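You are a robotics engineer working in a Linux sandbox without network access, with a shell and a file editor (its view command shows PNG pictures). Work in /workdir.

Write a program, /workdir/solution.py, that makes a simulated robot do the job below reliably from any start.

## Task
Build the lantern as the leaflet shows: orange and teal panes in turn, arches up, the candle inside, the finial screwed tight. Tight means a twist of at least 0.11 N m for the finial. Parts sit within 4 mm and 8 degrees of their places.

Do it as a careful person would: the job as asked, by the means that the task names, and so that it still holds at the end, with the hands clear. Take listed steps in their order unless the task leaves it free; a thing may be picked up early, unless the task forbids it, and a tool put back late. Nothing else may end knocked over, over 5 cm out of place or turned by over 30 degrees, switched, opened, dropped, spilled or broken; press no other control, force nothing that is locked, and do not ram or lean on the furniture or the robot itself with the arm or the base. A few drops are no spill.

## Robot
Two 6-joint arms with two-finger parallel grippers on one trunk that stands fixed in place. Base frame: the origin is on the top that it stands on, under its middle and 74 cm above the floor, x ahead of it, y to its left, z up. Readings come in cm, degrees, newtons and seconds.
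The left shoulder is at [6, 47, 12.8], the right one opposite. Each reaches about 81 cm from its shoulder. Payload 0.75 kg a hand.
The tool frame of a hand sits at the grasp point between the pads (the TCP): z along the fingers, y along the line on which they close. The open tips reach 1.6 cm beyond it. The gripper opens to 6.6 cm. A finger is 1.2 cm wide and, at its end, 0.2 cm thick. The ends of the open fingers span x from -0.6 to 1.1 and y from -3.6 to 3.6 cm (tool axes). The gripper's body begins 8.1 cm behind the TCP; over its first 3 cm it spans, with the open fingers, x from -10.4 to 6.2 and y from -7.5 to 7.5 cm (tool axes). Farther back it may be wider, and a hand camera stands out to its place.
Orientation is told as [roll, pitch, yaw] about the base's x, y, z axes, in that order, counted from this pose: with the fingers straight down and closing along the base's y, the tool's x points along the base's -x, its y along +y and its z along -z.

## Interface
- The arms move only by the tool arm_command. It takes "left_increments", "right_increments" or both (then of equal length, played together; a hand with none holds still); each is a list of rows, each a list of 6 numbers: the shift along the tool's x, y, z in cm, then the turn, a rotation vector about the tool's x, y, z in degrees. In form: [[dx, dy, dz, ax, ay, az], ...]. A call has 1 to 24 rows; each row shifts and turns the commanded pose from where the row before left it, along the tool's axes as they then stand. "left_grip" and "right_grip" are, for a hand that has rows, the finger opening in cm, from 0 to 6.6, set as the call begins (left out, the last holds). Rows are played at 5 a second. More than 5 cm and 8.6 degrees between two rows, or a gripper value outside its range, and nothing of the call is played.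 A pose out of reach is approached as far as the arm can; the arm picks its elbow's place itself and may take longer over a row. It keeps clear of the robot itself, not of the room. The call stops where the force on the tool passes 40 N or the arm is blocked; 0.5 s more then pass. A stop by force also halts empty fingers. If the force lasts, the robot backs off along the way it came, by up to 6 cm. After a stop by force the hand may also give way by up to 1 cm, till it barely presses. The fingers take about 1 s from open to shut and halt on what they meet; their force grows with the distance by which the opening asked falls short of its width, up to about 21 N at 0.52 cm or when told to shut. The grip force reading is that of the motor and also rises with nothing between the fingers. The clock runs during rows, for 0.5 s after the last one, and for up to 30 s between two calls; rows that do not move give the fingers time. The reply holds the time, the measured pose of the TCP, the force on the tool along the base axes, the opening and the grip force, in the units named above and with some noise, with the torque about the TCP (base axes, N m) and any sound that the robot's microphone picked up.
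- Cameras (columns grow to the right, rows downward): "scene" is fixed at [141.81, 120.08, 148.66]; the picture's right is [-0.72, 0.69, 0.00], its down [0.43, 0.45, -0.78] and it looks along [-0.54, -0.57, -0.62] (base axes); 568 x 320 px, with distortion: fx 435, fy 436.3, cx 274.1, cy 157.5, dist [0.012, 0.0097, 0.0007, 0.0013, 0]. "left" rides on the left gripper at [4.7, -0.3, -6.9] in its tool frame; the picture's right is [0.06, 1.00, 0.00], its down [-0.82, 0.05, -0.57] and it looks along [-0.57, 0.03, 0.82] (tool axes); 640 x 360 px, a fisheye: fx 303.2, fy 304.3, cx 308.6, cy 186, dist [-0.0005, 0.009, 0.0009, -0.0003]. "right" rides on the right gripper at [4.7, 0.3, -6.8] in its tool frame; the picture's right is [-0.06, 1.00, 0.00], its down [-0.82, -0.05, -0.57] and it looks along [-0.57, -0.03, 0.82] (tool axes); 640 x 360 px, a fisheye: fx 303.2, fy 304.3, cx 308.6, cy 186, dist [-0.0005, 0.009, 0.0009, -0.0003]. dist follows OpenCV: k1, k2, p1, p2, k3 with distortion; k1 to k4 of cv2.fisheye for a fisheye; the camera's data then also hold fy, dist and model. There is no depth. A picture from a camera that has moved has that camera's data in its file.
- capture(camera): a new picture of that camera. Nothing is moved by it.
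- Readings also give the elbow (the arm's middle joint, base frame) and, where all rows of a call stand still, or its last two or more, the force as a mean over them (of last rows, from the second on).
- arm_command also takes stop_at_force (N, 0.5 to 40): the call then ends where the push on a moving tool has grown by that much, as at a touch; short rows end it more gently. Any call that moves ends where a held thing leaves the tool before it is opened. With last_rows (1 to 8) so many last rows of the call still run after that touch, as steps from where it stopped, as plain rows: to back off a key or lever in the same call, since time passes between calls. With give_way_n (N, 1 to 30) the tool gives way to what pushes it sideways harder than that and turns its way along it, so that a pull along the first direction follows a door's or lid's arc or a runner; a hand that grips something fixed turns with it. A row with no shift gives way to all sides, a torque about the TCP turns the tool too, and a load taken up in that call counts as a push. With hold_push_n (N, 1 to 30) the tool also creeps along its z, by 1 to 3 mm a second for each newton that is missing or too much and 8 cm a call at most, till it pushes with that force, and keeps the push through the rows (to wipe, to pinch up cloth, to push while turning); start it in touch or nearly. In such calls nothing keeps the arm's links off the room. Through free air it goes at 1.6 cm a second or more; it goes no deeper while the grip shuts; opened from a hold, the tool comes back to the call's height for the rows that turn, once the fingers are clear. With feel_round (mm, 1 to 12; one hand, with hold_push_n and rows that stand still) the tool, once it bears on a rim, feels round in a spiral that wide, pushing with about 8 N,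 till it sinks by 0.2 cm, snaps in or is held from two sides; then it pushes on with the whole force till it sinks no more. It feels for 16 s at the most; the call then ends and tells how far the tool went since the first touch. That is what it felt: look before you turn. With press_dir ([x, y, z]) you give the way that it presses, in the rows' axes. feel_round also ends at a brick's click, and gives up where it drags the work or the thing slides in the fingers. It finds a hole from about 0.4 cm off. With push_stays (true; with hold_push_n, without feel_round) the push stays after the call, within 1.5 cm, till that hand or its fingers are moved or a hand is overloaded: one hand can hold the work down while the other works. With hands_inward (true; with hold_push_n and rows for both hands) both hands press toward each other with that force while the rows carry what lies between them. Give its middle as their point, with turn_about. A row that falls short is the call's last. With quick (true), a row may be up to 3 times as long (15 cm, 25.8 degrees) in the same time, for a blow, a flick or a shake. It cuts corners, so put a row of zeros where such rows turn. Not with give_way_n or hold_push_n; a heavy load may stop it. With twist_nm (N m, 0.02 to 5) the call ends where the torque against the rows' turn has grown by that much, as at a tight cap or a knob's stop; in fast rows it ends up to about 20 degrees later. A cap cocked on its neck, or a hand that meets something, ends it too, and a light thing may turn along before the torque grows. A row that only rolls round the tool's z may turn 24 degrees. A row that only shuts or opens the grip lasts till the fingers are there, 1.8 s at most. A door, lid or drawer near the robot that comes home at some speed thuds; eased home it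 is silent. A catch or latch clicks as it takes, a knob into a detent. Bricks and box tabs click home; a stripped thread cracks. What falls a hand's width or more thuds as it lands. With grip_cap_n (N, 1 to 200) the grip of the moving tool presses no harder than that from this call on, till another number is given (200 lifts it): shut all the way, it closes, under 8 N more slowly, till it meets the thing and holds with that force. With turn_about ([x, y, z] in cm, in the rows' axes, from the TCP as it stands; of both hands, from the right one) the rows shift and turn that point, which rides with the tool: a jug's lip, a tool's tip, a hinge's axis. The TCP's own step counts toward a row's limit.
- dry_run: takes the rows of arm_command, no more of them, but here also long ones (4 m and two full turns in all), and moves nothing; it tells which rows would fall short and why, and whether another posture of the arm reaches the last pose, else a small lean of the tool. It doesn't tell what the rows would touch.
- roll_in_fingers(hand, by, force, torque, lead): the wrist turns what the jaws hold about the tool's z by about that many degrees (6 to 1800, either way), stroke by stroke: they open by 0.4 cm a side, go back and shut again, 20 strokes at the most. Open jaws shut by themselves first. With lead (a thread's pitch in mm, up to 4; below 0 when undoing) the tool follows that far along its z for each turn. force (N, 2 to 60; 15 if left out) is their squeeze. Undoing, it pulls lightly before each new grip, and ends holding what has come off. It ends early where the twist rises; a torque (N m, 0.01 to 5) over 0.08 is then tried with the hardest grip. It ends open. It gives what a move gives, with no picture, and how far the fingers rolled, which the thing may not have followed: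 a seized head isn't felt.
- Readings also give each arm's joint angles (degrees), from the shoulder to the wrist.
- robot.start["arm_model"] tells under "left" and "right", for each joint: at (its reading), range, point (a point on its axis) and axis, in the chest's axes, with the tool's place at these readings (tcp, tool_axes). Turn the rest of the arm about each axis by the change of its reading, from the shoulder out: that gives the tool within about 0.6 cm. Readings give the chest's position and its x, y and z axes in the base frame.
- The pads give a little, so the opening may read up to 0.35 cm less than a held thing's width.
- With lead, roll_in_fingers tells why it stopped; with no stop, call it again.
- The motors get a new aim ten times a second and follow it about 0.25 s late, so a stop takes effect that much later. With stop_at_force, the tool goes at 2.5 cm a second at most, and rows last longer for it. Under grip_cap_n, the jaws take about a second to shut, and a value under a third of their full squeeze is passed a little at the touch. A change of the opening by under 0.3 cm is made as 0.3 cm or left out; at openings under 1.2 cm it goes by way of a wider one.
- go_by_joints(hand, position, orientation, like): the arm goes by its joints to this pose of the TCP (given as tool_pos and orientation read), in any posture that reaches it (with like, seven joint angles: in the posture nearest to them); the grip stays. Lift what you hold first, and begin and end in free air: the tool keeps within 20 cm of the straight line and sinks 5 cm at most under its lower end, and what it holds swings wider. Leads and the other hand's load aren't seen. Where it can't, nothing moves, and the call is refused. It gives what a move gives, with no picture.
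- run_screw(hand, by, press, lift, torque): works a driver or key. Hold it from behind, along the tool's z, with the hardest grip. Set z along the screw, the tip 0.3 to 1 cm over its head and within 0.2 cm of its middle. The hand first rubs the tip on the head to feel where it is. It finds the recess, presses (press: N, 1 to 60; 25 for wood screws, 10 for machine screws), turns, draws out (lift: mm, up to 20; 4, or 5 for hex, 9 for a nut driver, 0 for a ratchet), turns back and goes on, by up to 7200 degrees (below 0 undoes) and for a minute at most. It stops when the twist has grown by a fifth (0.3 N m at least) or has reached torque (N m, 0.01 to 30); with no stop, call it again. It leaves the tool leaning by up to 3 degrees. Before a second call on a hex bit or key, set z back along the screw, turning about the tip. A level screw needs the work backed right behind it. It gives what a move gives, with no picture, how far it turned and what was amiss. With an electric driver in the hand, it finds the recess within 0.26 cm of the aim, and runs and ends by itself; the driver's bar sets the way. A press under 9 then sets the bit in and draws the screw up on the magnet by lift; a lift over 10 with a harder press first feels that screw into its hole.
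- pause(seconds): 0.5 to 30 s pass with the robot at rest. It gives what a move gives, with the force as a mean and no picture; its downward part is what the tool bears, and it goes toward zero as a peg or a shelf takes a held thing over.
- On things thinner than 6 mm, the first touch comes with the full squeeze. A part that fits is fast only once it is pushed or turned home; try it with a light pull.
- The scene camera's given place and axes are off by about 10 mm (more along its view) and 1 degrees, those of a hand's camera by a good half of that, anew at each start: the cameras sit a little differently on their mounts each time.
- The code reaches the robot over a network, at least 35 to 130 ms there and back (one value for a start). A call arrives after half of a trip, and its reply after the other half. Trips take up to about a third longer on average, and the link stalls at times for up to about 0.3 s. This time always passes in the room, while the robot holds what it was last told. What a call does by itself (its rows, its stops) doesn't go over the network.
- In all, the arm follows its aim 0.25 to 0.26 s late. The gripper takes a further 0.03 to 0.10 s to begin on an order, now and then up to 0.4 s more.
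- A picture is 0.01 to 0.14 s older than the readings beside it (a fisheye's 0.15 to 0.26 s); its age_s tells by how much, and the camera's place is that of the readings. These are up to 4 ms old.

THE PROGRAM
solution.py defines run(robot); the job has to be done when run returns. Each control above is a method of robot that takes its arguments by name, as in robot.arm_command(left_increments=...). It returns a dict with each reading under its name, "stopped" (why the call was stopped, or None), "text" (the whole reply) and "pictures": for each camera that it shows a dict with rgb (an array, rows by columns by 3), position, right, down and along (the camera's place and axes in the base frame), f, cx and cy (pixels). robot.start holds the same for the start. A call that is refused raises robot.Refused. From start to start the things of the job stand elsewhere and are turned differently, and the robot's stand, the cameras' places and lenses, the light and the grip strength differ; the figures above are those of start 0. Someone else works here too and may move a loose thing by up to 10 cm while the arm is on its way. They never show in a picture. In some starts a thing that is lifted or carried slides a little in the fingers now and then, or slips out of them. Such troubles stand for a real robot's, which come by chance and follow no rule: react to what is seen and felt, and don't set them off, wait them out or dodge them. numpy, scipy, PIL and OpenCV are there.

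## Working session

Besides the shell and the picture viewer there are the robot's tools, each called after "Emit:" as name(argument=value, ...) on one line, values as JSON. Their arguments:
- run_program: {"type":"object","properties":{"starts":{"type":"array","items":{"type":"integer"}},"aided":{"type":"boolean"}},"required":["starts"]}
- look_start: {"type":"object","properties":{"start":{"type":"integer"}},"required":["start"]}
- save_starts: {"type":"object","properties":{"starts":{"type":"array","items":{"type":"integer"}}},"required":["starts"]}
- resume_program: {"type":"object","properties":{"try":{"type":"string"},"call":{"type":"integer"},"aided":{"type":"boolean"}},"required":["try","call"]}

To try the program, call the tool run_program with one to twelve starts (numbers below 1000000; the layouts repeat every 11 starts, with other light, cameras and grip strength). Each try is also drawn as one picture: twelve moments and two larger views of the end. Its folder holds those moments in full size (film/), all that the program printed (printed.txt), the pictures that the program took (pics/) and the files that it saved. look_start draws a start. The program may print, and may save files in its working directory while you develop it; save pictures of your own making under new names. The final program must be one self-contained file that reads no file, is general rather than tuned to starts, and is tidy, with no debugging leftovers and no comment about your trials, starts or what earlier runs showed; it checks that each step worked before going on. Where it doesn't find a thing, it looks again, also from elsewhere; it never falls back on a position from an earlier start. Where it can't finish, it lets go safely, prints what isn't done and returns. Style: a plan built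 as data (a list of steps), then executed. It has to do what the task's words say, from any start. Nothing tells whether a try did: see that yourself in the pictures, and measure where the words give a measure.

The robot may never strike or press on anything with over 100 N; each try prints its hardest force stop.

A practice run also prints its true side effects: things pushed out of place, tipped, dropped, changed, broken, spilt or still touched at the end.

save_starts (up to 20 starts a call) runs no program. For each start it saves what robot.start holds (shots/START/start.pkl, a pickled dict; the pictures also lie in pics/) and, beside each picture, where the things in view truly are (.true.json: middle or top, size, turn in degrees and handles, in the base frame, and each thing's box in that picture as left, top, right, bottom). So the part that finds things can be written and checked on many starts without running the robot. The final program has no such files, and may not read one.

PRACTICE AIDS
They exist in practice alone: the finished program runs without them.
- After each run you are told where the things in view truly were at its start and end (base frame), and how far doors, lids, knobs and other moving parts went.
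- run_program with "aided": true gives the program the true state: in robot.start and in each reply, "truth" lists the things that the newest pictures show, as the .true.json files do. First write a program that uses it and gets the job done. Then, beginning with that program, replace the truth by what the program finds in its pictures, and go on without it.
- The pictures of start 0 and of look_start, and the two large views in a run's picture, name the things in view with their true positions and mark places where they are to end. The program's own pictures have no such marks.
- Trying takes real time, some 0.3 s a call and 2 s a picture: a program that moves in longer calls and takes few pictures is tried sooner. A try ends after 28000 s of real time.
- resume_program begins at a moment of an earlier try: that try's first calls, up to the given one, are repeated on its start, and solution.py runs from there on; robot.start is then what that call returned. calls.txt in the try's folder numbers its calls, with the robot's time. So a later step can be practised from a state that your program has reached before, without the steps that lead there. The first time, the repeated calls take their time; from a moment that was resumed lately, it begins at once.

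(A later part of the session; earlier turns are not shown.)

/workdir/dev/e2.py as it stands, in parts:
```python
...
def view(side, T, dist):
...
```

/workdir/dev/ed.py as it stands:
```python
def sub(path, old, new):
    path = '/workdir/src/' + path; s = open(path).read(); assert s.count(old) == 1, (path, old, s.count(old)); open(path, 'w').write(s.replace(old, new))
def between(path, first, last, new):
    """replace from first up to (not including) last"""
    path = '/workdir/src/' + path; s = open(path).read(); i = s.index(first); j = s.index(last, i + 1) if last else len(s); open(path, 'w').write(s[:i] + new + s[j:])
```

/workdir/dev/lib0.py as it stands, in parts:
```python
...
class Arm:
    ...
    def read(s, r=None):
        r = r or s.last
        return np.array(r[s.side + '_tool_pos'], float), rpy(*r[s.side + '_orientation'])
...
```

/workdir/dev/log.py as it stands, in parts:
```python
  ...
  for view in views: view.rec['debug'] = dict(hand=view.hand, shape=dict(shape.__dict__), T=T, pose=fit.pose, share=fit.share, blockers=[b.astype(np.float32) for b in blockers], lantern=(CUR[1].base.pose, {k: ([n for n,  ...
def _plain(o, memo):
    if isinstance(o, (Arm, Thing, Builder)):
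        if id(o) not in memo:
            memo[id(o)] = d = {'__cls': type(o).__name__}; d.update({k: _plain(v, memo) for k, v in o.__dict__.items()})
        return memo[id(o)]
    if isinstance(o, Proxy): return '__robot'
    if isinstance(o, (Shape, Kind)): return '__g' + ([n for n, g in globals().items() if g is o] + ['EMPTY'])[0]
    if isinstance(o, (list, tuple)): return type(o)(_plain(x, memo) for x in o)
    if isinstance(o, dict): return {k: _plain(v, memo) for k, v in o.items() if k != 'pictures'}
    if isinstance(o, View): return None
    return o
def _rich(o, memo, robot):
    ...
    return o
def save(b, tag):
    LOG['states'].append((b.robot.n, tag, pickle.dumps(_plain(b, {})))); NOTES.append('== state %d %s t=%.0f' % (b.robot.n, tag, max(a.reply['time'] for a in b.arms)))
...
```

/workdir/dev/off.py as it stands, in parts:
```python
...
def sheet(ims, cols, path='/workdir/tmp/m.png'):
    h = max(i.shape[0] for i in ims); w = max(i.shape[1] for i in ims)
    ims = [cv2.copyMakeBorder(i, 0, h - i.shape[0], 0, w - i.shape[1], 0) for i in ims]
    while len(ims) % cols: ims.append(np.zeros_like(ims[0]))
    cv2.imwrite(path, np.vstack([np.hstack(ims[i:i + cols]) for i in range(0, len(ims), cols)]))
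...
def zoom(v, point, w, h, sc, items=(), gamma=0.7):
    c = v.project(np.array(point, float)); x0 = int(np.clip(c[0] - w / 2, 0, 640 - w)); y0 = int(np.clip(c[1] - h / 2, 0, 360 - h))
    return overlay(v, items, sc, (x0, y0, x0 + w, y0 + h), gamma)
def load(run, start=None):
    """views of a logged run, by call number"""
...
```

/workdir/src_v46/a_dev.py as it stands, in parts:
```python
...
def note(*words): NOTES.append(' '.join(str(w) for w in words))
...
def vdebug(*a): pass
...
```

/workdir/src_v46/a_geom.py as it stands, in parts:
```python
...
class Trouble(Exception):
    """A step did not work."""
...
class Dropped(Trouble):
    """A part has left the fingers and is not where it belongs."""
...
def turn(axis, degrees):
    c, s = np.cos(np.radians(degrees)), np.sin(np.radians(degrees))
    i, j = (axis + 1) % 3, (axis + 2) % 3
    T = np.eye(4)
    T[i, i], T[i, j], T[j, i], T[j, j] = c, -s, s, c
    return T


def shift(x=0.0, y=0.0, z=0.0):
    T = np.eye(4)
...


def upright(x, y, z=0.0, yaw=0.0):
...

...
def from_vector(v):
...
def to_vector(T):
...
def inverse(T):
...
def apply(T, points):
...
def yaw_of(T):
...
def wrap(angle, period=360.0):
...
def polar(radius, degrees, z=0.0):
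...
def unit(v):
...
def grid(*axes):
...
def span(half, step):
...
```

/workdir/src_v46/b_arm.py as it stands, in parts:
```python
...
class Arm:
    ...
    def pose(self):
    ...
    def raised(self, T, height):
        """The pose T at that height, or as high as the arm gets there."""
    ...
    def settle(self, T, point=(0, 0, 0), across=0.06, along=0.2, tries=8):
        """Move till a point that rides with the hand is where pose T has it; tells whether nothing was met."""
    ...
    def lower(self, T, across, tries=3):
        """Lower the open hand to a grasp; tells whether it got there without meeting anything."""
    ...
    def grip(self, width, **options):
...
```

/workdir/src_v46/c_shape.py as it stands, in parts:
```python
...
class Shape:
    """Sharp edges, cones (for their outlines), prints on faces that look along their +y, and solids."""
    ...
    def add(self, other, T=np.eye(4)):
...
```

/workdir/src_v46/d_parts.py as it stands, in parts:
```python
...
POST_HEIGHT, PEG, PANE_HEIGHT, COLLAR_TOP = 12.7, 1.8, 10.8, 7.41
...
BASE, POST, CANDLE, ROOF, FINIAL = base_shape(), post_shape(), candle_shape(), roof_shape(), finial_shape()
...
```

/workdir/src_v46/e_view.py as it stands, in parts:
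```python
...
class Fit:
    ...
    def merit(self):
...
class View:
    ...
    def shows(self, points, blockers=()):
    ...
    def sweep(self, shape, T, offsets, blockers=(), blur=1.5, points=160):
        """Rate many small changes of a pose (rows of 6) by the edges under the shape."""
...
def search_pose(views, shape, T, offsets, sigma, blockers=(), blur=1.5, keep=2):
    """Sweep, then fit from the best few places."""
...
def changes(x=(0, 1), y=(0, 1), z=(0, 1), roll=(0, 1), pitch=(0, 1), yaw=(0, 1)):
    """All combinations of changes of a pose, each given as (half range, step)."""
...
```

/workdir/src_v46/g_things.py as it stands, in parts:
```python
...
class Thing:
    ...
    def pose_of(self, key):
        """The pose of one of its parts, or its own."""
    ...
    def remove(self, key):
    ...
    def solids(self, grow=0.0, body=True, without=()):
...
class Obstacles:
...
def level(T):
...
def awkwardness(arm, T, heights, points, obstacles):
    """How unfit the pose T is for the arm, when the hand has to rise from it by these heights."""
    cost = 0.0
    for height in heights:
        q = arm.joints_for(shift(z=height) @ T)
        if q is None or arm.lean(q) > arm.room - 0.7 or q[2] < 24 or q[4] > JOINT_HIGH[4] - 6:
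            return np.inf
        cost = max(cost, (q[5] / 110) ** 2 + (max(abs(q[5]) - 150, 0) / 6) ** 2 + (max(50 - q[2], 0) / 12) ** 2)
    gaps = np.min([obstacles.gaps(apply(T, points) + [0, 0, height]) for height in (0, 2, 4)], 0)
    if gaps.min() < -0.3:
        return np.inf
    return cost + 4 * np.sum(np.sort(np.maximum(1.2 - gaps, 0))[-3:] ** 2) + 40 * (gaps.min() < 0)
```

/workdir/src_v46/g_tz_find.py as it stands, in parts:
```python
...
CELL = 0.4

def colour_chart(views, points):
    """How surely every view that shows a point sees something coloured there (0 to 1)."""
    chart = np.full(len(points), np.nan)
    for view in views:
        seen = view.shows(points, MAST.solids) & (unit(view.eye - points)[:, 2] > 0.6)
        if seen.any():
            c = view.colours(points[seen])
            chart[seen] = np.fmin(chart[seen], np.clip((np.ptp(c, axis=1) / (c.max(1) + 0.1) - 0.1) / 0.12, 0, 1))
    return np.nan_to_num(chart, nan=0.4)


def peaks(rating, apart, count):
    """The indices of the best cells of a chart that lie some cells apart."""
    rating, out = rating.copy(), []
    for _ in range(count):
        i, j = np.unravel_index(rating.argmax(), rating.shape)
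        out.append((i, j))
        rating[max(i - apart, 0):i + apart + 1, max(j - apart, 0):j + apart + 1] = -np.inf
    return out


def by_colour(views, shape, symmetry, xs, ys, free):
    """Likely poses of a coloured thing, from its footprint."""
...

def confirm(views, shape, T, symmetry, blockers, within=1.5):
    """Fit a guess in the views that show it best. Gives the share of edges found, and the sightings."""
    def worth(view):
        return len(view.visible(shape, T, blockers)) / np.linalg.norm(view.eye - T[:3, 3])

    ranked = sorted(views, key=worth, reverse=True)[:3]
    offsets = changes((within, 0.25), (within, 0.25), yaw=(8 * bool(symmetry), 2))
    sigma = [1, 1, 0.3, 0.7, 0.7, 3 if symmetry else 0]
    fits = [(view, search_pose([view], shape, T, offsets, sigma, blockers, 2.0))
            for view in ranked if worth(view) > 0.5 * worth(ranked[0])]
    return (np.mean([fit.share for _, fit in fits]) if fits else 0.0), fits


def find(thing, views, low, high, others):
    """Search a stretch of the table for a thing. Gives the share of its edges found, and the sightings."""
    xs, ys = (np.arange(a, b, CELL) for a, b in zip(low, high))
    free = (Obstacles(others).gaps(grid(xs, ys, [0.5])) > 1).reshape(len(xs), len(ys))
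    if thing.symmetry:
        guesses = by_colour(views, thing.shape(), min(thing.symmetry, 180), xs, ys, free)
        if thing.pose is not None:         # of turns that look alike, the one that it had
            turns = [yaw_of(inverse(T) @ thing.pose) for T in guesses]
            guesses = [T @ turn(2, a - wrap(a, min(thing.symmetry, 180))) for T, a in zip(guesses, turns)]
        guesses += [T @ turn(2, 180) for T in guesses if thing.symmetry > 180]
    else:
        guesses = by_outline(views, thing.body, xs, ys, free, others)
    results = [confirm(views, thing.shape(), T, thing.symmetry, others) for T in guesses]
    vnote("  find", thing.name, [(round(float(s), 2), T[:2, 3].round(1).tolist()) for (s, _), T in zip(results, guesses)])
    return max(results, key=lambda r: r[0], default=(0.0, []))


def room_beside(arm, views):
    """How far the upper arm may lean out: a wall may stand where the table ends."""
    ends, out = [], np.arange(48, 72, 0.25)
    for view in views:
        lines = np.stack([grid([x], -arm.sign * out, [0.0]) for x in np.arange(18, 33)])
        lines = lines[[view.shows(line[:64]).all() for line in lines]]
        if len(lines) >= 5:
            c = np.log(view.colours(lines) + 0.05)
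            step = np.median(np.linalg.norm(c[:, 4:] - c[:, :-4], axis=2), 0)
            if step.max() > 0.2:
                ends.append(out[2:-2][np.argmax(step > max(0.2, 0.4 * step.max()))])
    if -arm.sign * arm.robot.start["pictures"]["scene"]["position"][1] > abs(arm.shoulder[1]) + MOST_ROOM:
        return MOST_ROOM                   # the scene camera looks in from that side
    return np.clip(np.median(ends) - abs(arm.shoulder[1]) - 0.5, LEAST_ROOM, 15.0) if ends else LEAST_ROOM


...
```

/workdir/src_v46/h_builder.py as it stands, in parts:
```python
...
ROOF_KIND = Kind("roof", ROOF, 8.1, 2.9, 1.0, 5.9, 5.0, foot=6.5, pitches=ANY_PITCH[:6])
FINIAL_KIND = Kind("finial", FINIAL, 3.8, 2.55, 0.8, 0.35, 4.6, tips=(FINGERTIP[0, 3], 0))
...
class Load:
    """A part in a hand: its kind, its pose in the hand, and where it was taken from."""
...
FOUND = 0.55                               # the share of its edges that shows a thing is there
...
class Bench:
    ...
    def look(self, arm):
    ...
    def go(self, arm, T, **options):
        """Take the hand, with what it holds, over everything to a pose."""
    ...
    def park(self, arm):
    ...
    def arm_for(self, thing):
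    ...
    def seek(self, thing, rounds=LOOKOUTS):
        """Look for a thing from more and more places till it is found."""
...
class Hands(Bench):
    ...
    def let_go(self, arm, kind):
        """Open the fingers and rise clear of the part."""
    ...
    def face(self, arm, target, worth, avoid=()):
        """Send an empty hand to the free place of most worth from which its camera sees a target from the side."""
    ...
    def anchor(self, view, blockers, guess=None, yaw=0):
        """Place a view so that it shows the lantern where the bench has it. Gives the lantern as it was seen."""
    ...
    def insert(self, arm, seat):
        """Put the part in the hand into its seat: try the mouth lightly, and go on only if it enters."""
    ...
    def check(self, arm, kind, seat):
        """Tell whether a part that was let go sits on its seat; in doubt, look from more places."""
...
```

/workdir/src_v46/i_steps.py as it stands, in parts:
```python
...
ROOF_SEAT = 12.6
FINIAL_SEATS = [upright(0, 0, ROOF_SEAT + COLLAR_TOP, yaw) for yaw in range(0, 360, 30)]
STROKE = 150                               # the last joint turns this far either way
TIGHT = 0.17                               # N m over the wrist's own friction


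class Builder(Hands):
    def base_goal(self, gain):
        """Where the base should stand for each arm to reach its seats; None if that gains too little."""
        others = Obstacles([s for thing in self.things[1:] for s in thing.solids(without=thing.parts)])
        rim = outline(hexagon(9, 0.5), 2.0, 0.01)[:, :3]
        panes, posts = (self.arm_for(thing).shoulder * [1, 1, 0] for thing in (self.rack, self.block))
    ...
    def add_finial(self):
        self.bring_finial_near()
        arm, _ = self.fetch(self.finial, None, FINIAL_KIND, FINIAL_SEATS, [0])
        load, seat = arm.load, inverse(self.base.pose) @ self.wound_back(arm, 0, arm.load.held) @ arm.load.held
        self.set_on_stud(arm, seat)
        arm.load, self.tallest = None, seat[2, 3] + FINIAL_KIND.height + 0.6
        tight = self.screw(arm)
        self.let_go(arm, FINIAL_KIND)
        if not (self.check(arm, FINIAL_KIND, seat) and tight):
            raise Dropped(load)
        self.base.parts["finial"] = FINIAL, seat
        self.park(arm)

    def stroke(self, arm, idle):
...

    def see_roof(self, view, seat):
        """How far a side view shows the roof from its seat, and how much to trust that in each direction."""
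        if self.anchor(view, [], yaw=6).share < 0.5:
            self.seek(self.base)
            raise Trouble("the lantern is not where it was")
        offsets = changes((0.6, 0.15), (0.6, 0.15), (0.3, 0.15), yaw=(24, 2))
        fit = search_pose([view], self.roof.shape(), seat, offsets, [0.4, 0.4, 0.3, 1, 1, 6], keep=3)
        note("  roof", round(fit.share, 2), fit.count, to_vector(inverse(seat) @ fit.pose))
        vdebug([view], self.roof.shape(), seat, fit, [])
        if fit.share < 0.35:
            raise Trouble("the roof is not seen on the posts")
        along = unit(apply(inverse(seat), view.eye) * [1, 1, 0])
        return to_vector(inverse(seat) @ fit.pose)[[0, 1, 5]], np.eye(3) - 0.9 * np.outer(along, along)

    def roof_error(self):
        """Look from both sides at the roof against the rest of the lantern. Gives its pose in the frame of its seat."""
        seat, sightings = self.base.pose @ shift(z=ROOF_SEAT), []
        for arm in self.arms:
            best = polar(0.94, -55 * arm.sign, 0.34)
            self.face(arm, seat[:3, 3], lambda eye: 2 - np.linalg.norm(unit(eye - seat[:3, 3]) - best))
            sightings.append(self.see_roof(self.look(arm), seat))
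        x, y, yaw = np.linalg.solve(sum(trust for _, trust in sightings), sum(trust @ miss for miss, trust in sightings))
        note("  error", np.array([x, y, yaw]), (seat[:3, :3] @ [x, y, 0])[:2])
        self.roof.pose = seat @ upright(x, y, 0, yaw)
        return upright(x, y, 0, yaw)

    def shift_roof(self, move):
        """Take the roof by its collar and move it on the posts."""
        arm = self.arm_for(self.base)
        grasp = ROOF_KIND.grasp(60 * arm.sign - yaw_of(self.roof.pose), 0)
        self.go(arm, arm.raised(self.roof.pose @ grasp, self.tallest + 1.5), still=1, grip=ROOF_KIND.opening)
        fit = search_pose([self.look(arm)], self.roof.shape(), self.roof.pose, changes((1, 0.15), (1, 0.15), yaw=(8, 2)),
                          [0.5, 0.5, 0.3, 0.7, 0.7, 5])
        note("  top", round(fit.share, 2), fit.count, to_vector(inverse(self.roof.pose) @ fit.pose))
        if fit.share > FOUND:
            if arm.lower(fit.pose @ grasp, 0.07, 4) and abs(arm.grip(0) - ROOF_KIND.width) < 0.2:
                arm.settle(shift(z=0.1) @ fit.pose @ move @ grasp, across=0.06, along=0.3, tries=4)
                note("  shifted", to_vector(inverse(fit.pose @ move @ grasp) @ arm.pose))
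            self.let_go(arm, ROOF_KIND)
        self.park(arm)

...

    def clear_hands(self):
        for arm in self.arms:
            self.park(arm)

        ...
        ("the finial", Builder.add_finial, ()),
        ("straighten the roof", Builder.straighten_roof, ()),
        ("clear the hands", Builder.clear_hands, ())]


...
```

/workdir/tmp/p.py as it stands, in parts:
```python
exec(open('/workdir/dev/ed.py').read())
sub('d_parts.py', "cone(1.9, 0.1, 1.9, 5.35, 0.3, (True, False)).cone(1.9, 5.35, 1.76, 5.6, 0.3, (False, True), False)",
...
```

```bash
cd /workdir && cat > tmp/e47.py <<'EOF'
exec(open('/workdir/dev/ed.py').read())
f='i_steps.py'
sub(f, '''TIGHT = 0.17                               # N m over the wrist's own friction
''', '''TIGHT = 0.17                               # N m over the wrist's own friction
PERCHES = [shift(z=1.0), *(from_vector([0, 0, 0.45, *polar(4.5, way)]) for way in range(0, 360, 45))]


def perched(error):
    """Whether a roof that is so far from its seat has ridden up onto the posts."""
    return error[2, 3] > 0.55 or error[2, 2] < np.cos(np.radians(2.3))
''')
sub(f, '''        if not (self.check(arm, FINIAL_KIND, seat) and tight):
            raise Dropped(load)
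        self.base.parts["finial"] = FINIAL, seat
        self.park(arm)
''', '''        if not tight:
            raise Dropped(load)
        self.roof.pose, self.roof.parts = self.base.pose_of("roof"), {"finial": (FINIAL, shift(z=COLLAR_TOP))}
        self.base.remove("roof")
        self.park(arm)
''')
between(f, '    def see_roof(self, view, seat):', '    def clear_hands(self):', '''    def see_roof(self, view, seat):
        """How far a side view shows the roof from its seat, and how much to trust that in each direction."""
        if self.anchor(view, [], yaw=6).share < 0.5:
            self.seek(self.base)
            raise Trouble("the lantern is not where it was")
        shape, sigma = self.roof.shape(), [0.4, 0.4, 0.3, 1, 1, 6]
        seated = search_pose([view], shape, seat, changes((0.6, 0.15), (0.6, 0.15), (0.3, 0.15), yaw=(24, 2)), sigma, keep=3)
        offsets = changes((0.9, 0.15), (0.9, 0.15), (0.3, 0.3), yaw=(30, 3))
        fit = max(seated, *(search_pose([view], shape, seat @ perch, offsets, sigma, keep=1) for perch in PERCHES),
                  key=lambda f: f.merit() * (1.25 if f is seated else 1))
        note("  roof", round(fit.share, 2), fit.count, to_vector(inverse(seat) @ fit.pose))
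        vdebug([view], shape, seat, fit, [])
        if fit.share < 0.35:
            raise Trouble("the roof is not seen on the posts")
        along = np.r_[unit(apply(inverse(seat), view.eye)[:2]), np.zeros(4)]
        return to_vector(inverse(seat) @ fit.pose), np.eye(6) - 0.9 * np.outer(along, along)

    def roof_error(self):
        """Look from both sides at the roof against the rest of the lantern. Gives its pose in the frame of its seat."""
        seat, sightings = self.base.pose @ shift(z=ROOF_SEAT), []
        for arm in self.arms:
            best = polar(0.94, -55 * arm.sign, 0.34)
            self.face(arm, seat[:3, 3], lambda eye: 2 - np.linalg.norm(unit(eye - seat[:3, 3]) - best))
            sightings.append(self.see_roof(self.look(arm), seat))
        error = from_vector(np.linalg.solve(sum(trust for _, trust in sightings), sum(trust @ miss for miss, trust in sightings)))
        note("  error", to_vector(error), perched(error))
        error = error if perched(error) else level(error)
        self.roof.pose = seat @ error
        return error

    def shift_roof(self, error):
        """Take the roof by its collar and move it on the posts; if it has ridden up, put it on anew."""
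        arm = self.arm_for(self.base)
        grasp = ROOF_KIND.grasp(60 * arm.sign - yaw_of(self.roof.pose), 0)
        self.go(arm, arm.raised(self.roof.pose @ grasp, self.tallest + 1.5), still=1, grip=ROOF_KIND.opening)
        fit = search_pose([self.look(arm)], self.roof.shape(), self.roof.pose, changes((1, 0.15), (1, 0.15), yaw=(8, 2)),
                          [0.5, 0.5, 0.3, 0.7, 0.7, 5])
        note("  top", round(fit.share, 2), fit.count, to_vector(inverse(self.roof.pose) @ fit.pose))
        if fit.share > FOUND:
            gripped = arm.lower(fit.pose @ grasp, 0.07, 4) and abs(arm.grip(0) - ROOF_KIND.width) < 0.2
            seat = fit.pose @ inverse(error)
            if gripped and perched(error):
                arm.load = Load(ROOF_KIND, inverse(arm.pose) @ fit.pose, self.roof, None, fit.pose)
                self.base.pose, self.roof.pose = level(seat), None
                with suppress(Dropped):
                    self.insert(arm, shift(z=ROOF_SEAT))
                self.roof.pose = self.base.pose @ shift(z=ROOF_SEAT)
            elif gripped:
                arm.settle(shift(z=0.1) @ seat @ grasp, across=0.06, along=0.3, tries=4)
                note("  shifted", to_vector(inverse(seat @ grasp) @ arm.pose))
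            self.let_go(arm, ROOF_KIND)
        self.park(arm)

    def straighten_roof(self):
        """Tightening may turn, shift or lift the roof on the posts; set it back."""
        for tries_left in (3, 2, 1, 0):
            error, slack = self.roof_error(), not tries_left
            if not perched(error) and np.hypot(*error[:2, 3]) < 0.2 + 0.1 * slack and abs(yaw_of(error)) < 3 + 3 * slack:
                return
            self.shift_roof(error)
        raise Trouble("the roof does not sit straight")

    def check_finial(self):
        self.roof.parts = {}
        if not self.check(self.arms[0], FINIAL_KIND, FINIAL_SEATS[0]):
            raise Trouble("the finial is not seen on the roof")

''')
sub(f, '''        ("straighten the roof", Builder.straighten_roof, ()),
''', '''        ("straighten the roof", Builder.straighten_roof, ()),
        ("check the finial", Builder.check_finial, ()),
''')
EOF
cat dev/ed.py; python tmp/e47.py && grep -n "def clear_hands" -B8 -A3 src/i_steps.py
```

```text
def sub(path, old, new):
    path = '/workdir/src/' + path; s = open(path).read(); assert s.count(old) == 1, (path, old, s.count(old)); open(path, 'w').write(s.replace(old, new))
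def between(path, first, last, new):
    """replace from first up to (not including) last"""
    path = '/workdir/src/' + path; s = open(path).read(); i = s.index(first); j = s.index(last, i + 1) if last else len(s); open(path, 'w').write(s[:i] + new + s[j:])
260-            self.shift_roof(error)
261-        raise Trouble("the roof does not sit straight")
262-
263-    def check_finial(self):
264-        self.roof.parts = {}
265-        if not self.check(self.arms[0], FINIAL_KIND, FINIAL_SEATS[0]):
266-            raise Trouble("the finial is not seen on the roof")
267-
268:    def clear_hands(self):
269-        for arm in self.arms:
270-            self.park(arm)
271-
```

```bash
cd /workdir && awk '/-- the finial/{f=1} f' runs/048_start288/notes.txt | cut -c1-170 | head -34
```

```text
555-- the finial
555  grasp 0.4 5 105
558  sight finial 0.86 90 [ 0.22 -0.16  0.14  0.31 -0.15  0.  ]
561  width 2.58 [ 0.17 -0.06  0.15 -0.07  0.33  0.07]
562  STOPPED stopped in row 24 (right hand): the held thing left the tool; the commanded pose is now the measured one
562  TROUBLE the finial has left the hand and is not in its place
574  find finial [(0.0, [10.8, -18.0]), (0.62, [1.2, -6.8]), (0.68, [25.2, -36.8]), (0.0, [6.8, -17.2]), (0.09, [26.4, 2.0])]
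574  locate finial 0.68 [ 23.49 -35.94]
574  grasp 6.5 0 60
575  grasp 6.5 0 60
579  sight finial 0.31 23 [ 1.67  1.61  0.53 -0.04 -0.1   0.  ]
589  find finial [(0.59, [1.2, -6.8]), (0.2, [21.2, -8.0]), (0.46, [24.8, -37.2]), (0.13, [26.4, 2.0]), (0.22, [24.0, -5.2])]
589  locate finial 0.59 [ 1.39 -6.64]
589  TROUBLE there is no way to reach the finial
589  grasp 16.3 20 300
594  sight finial 0.36 32 [-0.22 -0.34 -0.32 -0.2  -0.07  0.  ]
605  find finial [(0.55, [1.6, -6.8]), (0.33, [21.2, -8.0]), (0.65, [25.2, -36.8]), (0.27, [24.0, -5.2]), (0.24, [26.4, 2.0])]
605  locate finial 0.65 [ 23.87 -36.12]
605  grasp 3.2 -10 60
609  sight finial 0.23 16 [ 1.25  1.84  0.46  0.02 -0.01  0.  ]
619  find finial [(0.55, [1.2, -6.8]), (0.14, [27.2, 2.0]), (0.3, [21.2, -8.0]), (0.33, [-7.6, -21.2]), (0.35, [24.8, -4.4])]
619  locate finial 0.55 [ 1.15 -6.83]
619  grasp 16.1 20 300
624  sight finial 0.41 35 [ 0.04 -0.13 -0.3  -0.08  0.08  0.  ]
635  find finial [(0.57, [1.2, -6.8]), (0.28, [21.2, -8.0]), (0.32, [-7.6, -21.2]), (0.13, [26.4, 2.0]), (0.64, [25.2, -36.8])]
635  locate finial 0.64 [ 24.14 -36.19]
635  grasp 3.6 -10 60
639  sight finial 0.33 10 [ 1.92  1.71  0.    0.17 -0.03 -0.  ]
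649  find finial [(0.57, [1.2, -6.8]), (0.13, [27.2, 2.0]), (0.36, [21.2, -8.0]), (0.34, [-7.6, -21.2]), (0.29, [24.8, -4.4])]
649  locate finial 0.57 [ 1.19 -6.87]
649  grasp 14.9 20 300
654  sight finial 0.34 30 [ 0.   -0.05 -0.2   0.09 -0.    0.  ]
665  find finial [(0.51, [1.6, -6.8]), (0.37, [21.2, -8.0]), (0.33, [-7.6, -21.2]), (0.12, [26.4, 2.0]), (0.12, [36.8, -18.8])]
665  locate finial 0.51 [ 1.19 -6.87]
```

```bash
cd /workdir && grep -h "  grasp " runs/04[2-7]*/notes.txt runs/048_start29*/notes.txt runs/048_start300/notes.txt | awk '{print int($3/5)*5}' | sort -n | uniq -c | tr '\n' ';'; echo; for f in runs/04[2-8]*/notes.txt; do awk -v f=$f '/-- /{s=$0} /  grasp /{if($3>22) print f, s, $0}' $f; done | grep -v 288 | cut -c6-100 | head -20; cat > tmp/t44.py <<'EOF'
exec(open('/workdir/dev/off.py').read())
L,V=load(48,288)
last=None
for n in V.ns:
    if 550<n<680:
        for t in V.recs[n]['truth'] or []:
            if 'finial' in t['name']:
                s={k:t[k] for k in t if k not in('name','box')}
                s=str((t['centre'],t['yaw'],t['tilt'],t['foot_top_z'],t.get('size')))
                if s!=last: print(n,s); last=s
print([n for n in V.ns if 550<n<660])
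EOF
python tmp/t44.py
```

```text
    368 0;     49 5;     15 10;      2 15;      1 20;
048_start300/notes.txt 479-- teal pane 3 481  grasp 24.4 25 0
552 ([4.9, -30.7, 1.9], 99.0, 0, [0.0, 3.8], [2.7, 2.7, 3.8])
566 ([1.2, -7.8, 1.4], 32.0, 88, [-0.5, 3.2], [2.7, 2.7, 3.8])
[552, 553, 558, 566, 568, 570, 572, 574, 579, 581, 583, 585, 587, 589, 594, 597, 599, 601, 603, 605, 609, 611, 613, 615, 617, 619, 624, 627, 629, 631, 633, 635, 639, 641, 643, 645, 647, 649, 654, 657, 659]
```

```bash
cd /workdir && cat dev/slides.py | head -30; python dev/slides.py 2>&1 | tail -50 | cut -c1-140
```

```text
import sys; sys.path.insert(0,'/workdir/dev')
from stats import *
for run,n,step,what,pre,v in rows(sys.argv[1:]):
    if what=='held' and (abs(v[2])>0.35 or abs(v[0])>0.3 or abs(v[4])>4): print(run,n,step,pre,v)
```

```bash
cd /workdir && python dev/slides.py '039*' '04*' 2>&1 | tail -60 | cut -c1-140; ls -d runs/039* runs/04* | wc -l
```

```text
039_start240 324 pane [0.79, 220.0] [ 0.09 -0.02 -0.52 -0.03 -0.08 -0.02]
039_start240 461 pane [0.67, 179.0] [-0.   -0.02  0.39  0.2  -0.54  0.23]
039_start240 477 pane [0.76, 39.0] [-0.54  0.01  0.3  -0.08  6.8   0.45]
039_start247 349 pane [0.81, 229.0] [ 0.05 -0.04 -0.38  0.15  0.31 -0.42]
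039_start249 123 post [0.74, 231.0] [-0.08 -0.11 -3.4   0.28  6.58  6.75]
039_start249 143 post [0.84, 252.0] [0.09 0.   0.05 0.58 6.48 2.04]
039_start250 83 candle [0.52, 87.0] [ 0.03  0.    0.69  0.05  1.1  -0.02]
039_start250 87 candle [0.47, 80.0] [-0.03 -0.   -0.85  0.33  1.89  0.01]
039_start250 359 pane [0.8, 189.0] [ 0.04  0.02 -0.52 -0.21  0.52  0.11]
040_start253 502 pane [0.85, 225.0] [-0.04  0.02 -0.91  0.15  4.15  0.41]
040_start254 97 candle [0.48, 72.0] [ 0.   -0.    1.28  0.04  0.01 -0.  ]
040_start254 100 candle [0.53, 89.0] [-0.01  0.   -1.28 -0.12  0.6   0.01]
040_start254 414 pane [0.79, 277.0] [ 0.17  0.03 -0.59 -0.28  0.46 -0.15]
040_start254 421 pane [0.86, 279.0] [-0.16 -0.05  0.71  0.23 -0.29  0.05]
040_start255 89 candle [0.57, 91.0] [0.01 0.   0.44 0.11 0.8  0.01]
040_start255 93 candle [0.52, 87.0] [-0.01  0.   -0.66 -0.17  0.8   0.01]
040_start259 156 candle [0.35, 64.0] [-0.17 -0.   -1.82 -0.15  2.58  0.03]
040_start259 188 candle [0.41, 74.0] [-0.16 -0.04 -1.58 -0.4   3.88  0.5 ]
040_start259 201 candle [0.37, 63.0] [-0.11  0.    1.3  -0.22  1.26 -0.08]
041_start259 537 pane [0.68, 190.0] [-0.3  -0.01  0.44 -0.15  0.18 -0.15]
041_start261 503 pane [0.74, 191.0] [-0.   -0.05  0.38 -0.03 -0.68 -0.15]
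042_start264 540 pane [0.7, 35.0] [ 0.08  0.    0.2  -0.06  8.09 -0.14]
042_start268 356 pane [0.82, 228.0] [ 0.07 -0.   -0.51 -0.15  0.01 -0.1 ]
042_start268 497 pane [0.81, 227.0] [ 0.04  0.02  0.36 -0.2  -0.04 -0.41]
045_start278 226 post [0.71, 203.0] [-0.03  0.01 -2.52 -0.13 -1.18  3.16]
045_start278 259 post [0.8, 221.0] [-0.01  0.03 -2.79  0.56  0.35 -0.64]
045_start278 599 pane [0.54, 68.0] [-0.34  0.01  0.62  0.14 -8.81 -0.73]
046_start271 500 pane [0.92, 81.0] [-0.04 -0.01  0.38  0.18  0.6   0.36]
046_start275 314 pane [0.78, 206.0] [-0.04  0.01 -0.46  0.01 -0.97 -0.35]
046_start275 458 pane [0.84, 195.0] [ 0.02  0.01 -0.64 -0.08  2.14  0.14]
046_start276 497 pane [0.84, 258.0] [-0.01 -0.03  0.39 -0.45 -0.16 -0.35]
046_start280 555 roof [0.62, 264.0] [-0.03 -0.02 -0.64 -0.08 -0.12  0.14]
047_start281 668 pane [0.78, 188.0] [ 0.1   0.   -0.49 -0.11  1.84  0.31]
047_start282 185 post [0.78, 229.0] [-0.01  0.04 -2.88 -0.33  0.16  1.92]
047_start282 258 post [0.75, 208.0] [ 0.06  0.02 -2.38 -0.53 -0.14  0.13]
047_start282 535 roof [0.8, 338.0] [-0.   -0.01 -0.51 -0.05  0.38 -4.16]
047_start283 74 candle [0.81, 140.0] [-0.    0.01 -0.36 -0.06 -0.09  0.02]
047_start284 482 pane [0.68, 197.0] [ 0.17 -0.01  0.44  0.54  1.41 -0.03]
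047_start284 495 pane [0.78, 36.0] [ 0.04  0.01 -0.13 -0.01  7.15  0.65]
047_start285 481 pane [0.77, 223.0] [-0.04 -0.01 -0.61 -0.13 -0.45 -0.3 ]
047_start289 121 post [0.71, 187.0] [ 0.13 -0.09 -3.28 -0.22 -1.47  5.66]
047_start289 362 pane [0.71, 169.0] [ 0.1  -0.02 -0.43  0.2  -0.48 -0.  ]
048_start288 86 candle [0.69, 129.0] [-0.    0.04 -1.   -0.08 -0.08  0.25]
048_start288 415 pane [0.83, 252.0] [ 0.09 -0.   -1.33 -0.22 -0.61  0.17]
048_start292 362 pane [0.62, 94.0] [-0.43 -0.03  0.36 -0.55  1.5   0.22]
048_start295 336 pane [0.81, 254.0] [ 0.05 -0.01 -0.45  0.29  0.25 -0.16]
048_start295 449 pane [0.91, 286.0] [-0.14 -0.05  0.47  0.34 -0.19 -0.01]
048_start296 519 pane [0.9, 272.0] [-0.26 -0.    0.42  0.04 -0.79  0.35]
51
```

```bash
cd /workdir && grep -h "locate finial\|locate candle" runs/04[2-7]*/notes.txt | awk '{printf "%s%s ", substr($3,1,1), $4} END {print ""}'; cat > tmp/t45.py <<'EOF'
exec(open('/workdir/dev/off.py').read())
exec(open('/workdir/dev/log.py').read().split('def _plain')[1].join(['def _plain','']).split('def save')[0].replace('isinstance(o, Proxy)','False'))
import time
EMPTY=Shape()
L,V=load(48,288)
b=_rich(pickle.loads([s for s in L['states'] if s[1]=='the roof'][0][2]),{},None); b.finial.pose=None
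def vnote(*a): print(*a)
way=shift(z=1.25)@turn(1,90)@shift(z=-1.9)
b.fallen.parts={0:(FINIAL,way)}
for ns in ([566,568,570,572,574],[597,599,601,603,605]):
    views=[V[n] for n in ns]
    t=time.time(); r=find(b.fallen,views,(-8,-46),(40,3),b.solids(b.fallen)); print(round(r[0],2),[(to_vector(f.pose).round(1),f.count) for _,f in r[1]],time.time()-t)
    for yaw in range(0,360,30):
        s,f=confirm(views,b.fallen.shape(),upright(1.2,-7,0,yaw),360,b.solids(b.fallen)); print(yaw,round(s,2),[round(yaw_of(x.pose)) for _,x in f],end='; ')
    print()
ims=[zoom(V[n],[1.2,-7.8,1],110,90,3) for n in (566,568,594,624)]
sheet(ims,4)
EOF
python tmp/t45.py
```

```text
f0.79 c0.87 f0.76 c0.76 f0.79 c0.81 f0.85 c0.83 f0.88 c0.86 f0.88 c0.78 f0.83 c0.89 f0.81 c0.87 f0.91 c0.83 f0.74 c0.77 f0.83 c0.87 f0.8 c0.91 f0.83 c0.82 f0.87 c0.76 f0.78 c0.81 f0.79 c0.84 f0.72 c0.74 f0.81 c0.71 f0.81 c0.89 f0.83 c0.81 f0.88 c0.82 
  find fallen part [(0.38, [0.0, -7.2]), (0.0, [5.2, -4.8]), (0.56, [2.4, -7.6]), (0.44, [7.6, -5.6]), (0.0, [6.4, -2.4]), (0.56, [0.0, -7.2]), (0.0, [5.2, -4.8]), (0.52, [2.4, -7.6]), (0.34, [7.6, -5.6]), (0.24, [6.4, -2.4])]
0.56 [(array([ 1.1, -6.8, -0. ,  0. , -0. , -3.5]), 64), (array([ 1.1, -6.5, -0. ,  0. ,  0. , -2.8]), 53)] 1.8212001323699951
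0 0.54 [-7, -3]; 30 0.5 [21, 37]; 60 0.49 [67, 72]; 90 0.43 [94, 91]; 120 0.76 [124, 116]; 150 0.44 [140, 145]; 180 0.39 [172, 173]; 210 0.48 [-151, -160]; 240 0.5 [-121, -110]; 270 0.48 [-86, -98]; 300 0.8 [-62, -64]; 330 0.55 [-38, -22]; 
  find fallen part [(0.73, [0.8, -6.8]), (0.72, [0.8, -6.8])]
0.73 [(array([  0.3,  -5.5,  -0.1,   0.1,  -0. , 123.4]), 67), (array([  0.3,  -5.4,  -0.2,   0.1,  -0. , 123.4]), 69), (array([  0.1,  -5.6,  -0.1,   0.1,  -0. , 121.2]), 53)] 0.9829397201538086
0 0.51 [-1, -9, 5]; 30 0.57 [22, 33, 35]; 60 0.47 [70, 69, 61]; 90 0.49 [89, 97, 90]; 120 0.72 [121, 123, 117]; 150 0.54 [148, 148, 156]; 180 0.5 [173, 173, -173]; 210 0.5 [-148, -140, -163]; 240 0.54 [-119, -119, -112]; 270 0.57 [-79, -80, -90]; 300 0.74 [-61, -60, -65]; 330 0.51 [-23, -29, -40]; 
```

View /workdir/tmp/m.png

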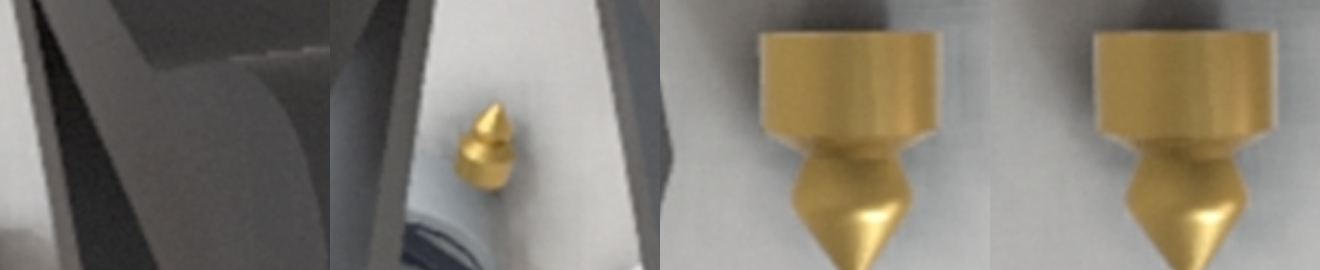

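```bash
cd /workdir && cat src/c_shape.py | sed -n 1,120p | grep -n "def \|class " ; cat > tmp/e48.py <<'EOF'
exec(open('/workdir/dev/ed.py').read())
f='g_things.py'
sub(f, '''    gaps = np.min([obstacles.gaps(apply(T, points) + [0, 0, height]) for height in (0, 2, 4)], 0)
    if gaps.min() < -0.3:
        return np.inf
''', '''    gaps = np.min([obstacles.gaps(apply(P, points)) for P in (T, shift(z=2) @ T, shift(z=4) @ T, T @ shift(z=-8))], 0)
    if min(gaps.min(), apply(T, points)[:, 2].min()) < -0.3:
        return np.inf
''')
f='g_tz_find.py'
between(f, 'def peaks(', 'def confirm(', '''def by_colour(views, shapes, xs, ys):
    """Rate each place for each of some shapes of a coloured thing, by its footprint."""
    chart = colour_chart(views, grid(xs, ys, [0.5])).reshape(len(xs), len(ys)).astype(np.float32)
    cells = span(radius_of(shapes[0]) + 2.5, CELL)
    for shape in shapes:
        gaps = Obstacles(shape.solids).gaps(grid(cells, cells, [0.15]))
        inner, rim = gaps < 0, (gaps > 0.5) & (gaps < 2)
        mask = (inner / inner.sum() - 0.8 * rim / rim.sum()).reshape(len(cells), -1).astype(np.float32)
        yield cv2.filter2D(chart, -1, mask, borderType=cv2.BORDER_REPLICATE)


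def by_outline(views, shapes, xs, ys, free, blockers):
    """Rate each place for each of some shapes of a small thing, by its outline in the views."""
    ratings = np.zeros((len(shapes), len(views), *free.shape))
    for (i, j), (k, view) in product(grid(np.arange(0, len(xs), 12), np.arange(0, len(ys), 12)), enumerate(views)):
        tile = np.s_[i:i + 12, j:j + 12]
        places = grid(xs[tile[0]], ys[tile[1]], [0.0])
        middle, seen = places.mean(0), view.shows(places + [0, 0, 2], blockers) & (unit(view.eye - places)[:, 2] > 0.6)
        for shape, rating in zip(shapes, ratings[:, k]) if free[tile].any() and seen.mean() > 0.3 else ():
            found = view.sweep(shape, shift(*middle), np.c_[places - middle, 0 * places], blur=1.5, points=60)
            rating[tile] = (seen * found).reshape(rating[tile].shape)
    return [np.linalg.norm([cv2.dilate(r, np.ones((5, 5))) + 0.1 * r for r in rating], 4, axis=0) for rating in ratings]


def likely_poses(views, shape, symmetry, xs, ys, free, blockers):
    """The few best guesses at a thing's pose."""
    small = radius_of(shape) < 5.5
    yaws = np.arange(0, max(symmetry, 1), 20) if small else np.arange(0, min(symmetry, 180), 4)
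    shapes = [Shape().add(shape, turn(2, yaw)) for yaw in yaws]
    ratings = by_outline(views, shapes, xs, ys, free, blockers) if small else list(by_colour(views, shapes, xs, ys))
    best, rating = np.argmax(ratings, 0), np.where(free, np.max(ratings, 0), -1)
    least, apart = (0, 6) if small else (max(0.3, rating.max() - 0.25), 5)
    for _ in range(5):
        i, j = np.unravel_index(rating.argmax(), rating.shape)
        if rating[i, j] > least:
            yield upright(xs[i], ys[j], 0, yaws[best[i, j]])
        rating[max(i - apart, 0):i + apart + 1, max(j - apart, 0):j + apart + 1] = -1


''')
sub(f, '''def colour_chart(''', '''def radius_of(shape):
    return np.hypot(*np.vstack([shape.lines[:, :2]]).T).max()


def colour_chart(''')
between(f, '    free = (Obstacles(others)', 'def room_beside', '''    obstacles, shape = Obstacles(others), thing.shape()
    free = (obstacles.gaps(grid(xs, ys, [0.5])) > 1).reshape(len(xs), len(ys))
    guesses = list(likely_poses(views, shape, thing.symmetry, xs, ys, free, others))
    if thing.symmetry and thing.pose is not None:   # of turns that look alike, the one that it had
        turns = [yaw_of(inverse(T) @ thing.pose) for T in guesses]
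        guesses = [T @ turn(2, a - wrap(a, min(thing.symmetry, 180))) for T, a in zip(guesses, turns)]
    guesses += [T @ turn(2, 180) for T in guesses if thing.symmetry > 180]
    results = [confirm(views, shape, T, thing.symmetry, others) for T in guesses]
    vnote("  find", thing.name, [(round(float(s), 2), T[:2, 3].round(1).tolist()) for (s, _), T in zip(results, guesses)])
    return max(((share, fits) for share, fits in results
                if fits and obstacles.gaps(np.array([apply(fit.pose, [0, 0, 0.5]) for _, fit in fits])).min() > 0.5),
               key=lambda result: result[0], default=(0.0, []))


''')
EOF
sed -n 1,120p src/c_shape.py | sed -n '48,120p'
```

```text
6:def segment(a, b, step=0.4, trim=0.15):
13:def arc(radius, z, first=0, last=360, step=0.4):
19:def outline(corners, step=0.4, trim=0.15):
23:def faces(*polygons):
29:def rectangle(x, y, z):
33:def hexagon(radius, z):
37:def moved_edges(T, edges):
41:def moved_solids(T, solids, grow=0.0):
49:def hidden(points, eye, solids):
62:class Shape:
65:    def __init__(self):
68:    def draw(self, *edges):
72:    def prism(self, lower, upper, step=0.5, rims=(True, True), ribs=True):
77:    def cone(self, r0, z0, r1, z1, step=0.4, rims=(True, True), sides=True):
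84:    def add(self, other, T=np.eye(4)):
90:    def edges(self, eye):
105:def finger_shape(width):
107:    def cut(side, depth, thickness):

def hidden(points, eye, solids):
    """Which points one of the solids hides from the eye."""
    out = np.zeros(len(points), bool)
    for planes in solids:
        a = points @ planes[:, :3].T - planes[:, 3]
        b = planes[:, :3] @ eye - planes[:, 3]
        t = a / np.where(np.abs(a - b) < 1e-9, 1e-9, a - b)
        enter = np.where((a > 0) & (b <= 0), t, 0).max(1)
        leave = np.where((a <= 0) & (b > 0), t, 1).min(1)
        out |= (enter < leave) & ~((a > 0) & (b > 0)).any(1)
    return out


class Shape:
    """Sharp edges, cones (for their outlines), prints on faces that look along their +y, and solids."""

    def __init__(self):
        self.lines, self.cones, self.prints, self.solids = np.zeros((0, 6)), [], [], []

    def draw(self, *edges):
        self.lines = np.vstack([self.lines, *edges])
        return self

    def prism(self, lower, upper, step=0.5, rims=(True, True), ribs=True):
        self.solids.append(faces(lower, upper))
        self.draw(*[outline(np.asarray(p), step) for p, on in zip((lower, upper), rims) if on])
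        return self.draw(*[segment(a, b, step, 0.1) for a, b in zip(lower, upper) if ribs])

    def cone(self, r0, z0, r1, z1, step=0.4, rims=(True, True), sides=True):
        around = np.arange(16) * 22.5
        self.solids.append(faces(polar(r0, around, z0), polar(r1, around, z1)))
        if sides:
            self.cones.append((np.eye(4), r0, z0, r1, z1, step))
        return self.draw(*[arc(r, z, step=step) for r, z, on in zip((r0, r1), (z0, z1), rims) if on])

    def add(self, other, T=np.eye(4)):
        self.cones += [(T @ cone[0], *cone[1:]) for cone in other.cones]
        self.prints += [(T @ face, lines) for face, lines in other.prints]
        self.solids += moved_solids(T, other.solids)
        return self.draw(moved_edges(T, other.lines))

    def edges(self, eye):
        """The edges and outlines that the eye (in the shape's frame) can see."""
        parts = [self.lines] + [moved_edges(face, lines) for face, lines in self.prints
                                if unit(apply(inverse(face), eye))[1] > 0.3]
        for T, r0, z0, r1, z1, step in self.cones:
            e = apply(inverse(T), eye)
            c = (r0 + (r1 - r0) / (z1 - z0) * (e[2] - z0)) / (np.hypot(e[0], e[1]) + 1e-9)
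            for side in (-1, 1) if abs(c) < 0.98 else ():
                a = np.degrees(np.arctan2(e[1], e[0]) + side * np.arccos(c))
                parts.append(moved_edges(T, segment(polar(r0, a, z0), polar(r1, a, z1), step, 0.1)))
        edges = np.vstack(parts)
        edges = edges[np.abs(np.sum(unit(edges[:, :3] - eye) * edges[:, 3:], 1)) < 0.992]
        return edges[~hidden(edges[:, :3], eye, moved_solids(np.eye(4), self.solids, -0.04))]


def finger_shape(width):
    """Both fingers, in the frame of the fingertips."""
    def cut(side, depth, thickness):
        back, front, gap = -0.52 - 0.363 * depth, 0.52 + 0.175 * depth, 0.101 * depth
        corners = np.array([[front, gap, -depth], [back, gap, -depth], [back, thickness, -depth], [front, thickness, -depth]])
        return (corners + [0, width / 2, 0]) * [1, side, 1]

    shape = Shape()
    for side in (-1, 1):
        tip, root = cut(side, 0, 0.004), cut(side, 3, 1.525)
        shape.draw(segment(tip[0], tip[1], 0.1, 0.2), segment(tip[3], root[3], 0.25, 0.3),
                   segment(tip[1], root[1], 0.25, 0.3))
        shape.solids += [faces(tip, cut(side, 8, 4.06)), faces(cut(side, 4.9, 4.6), cut(side, 8, 8.0))]
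    return shape
```

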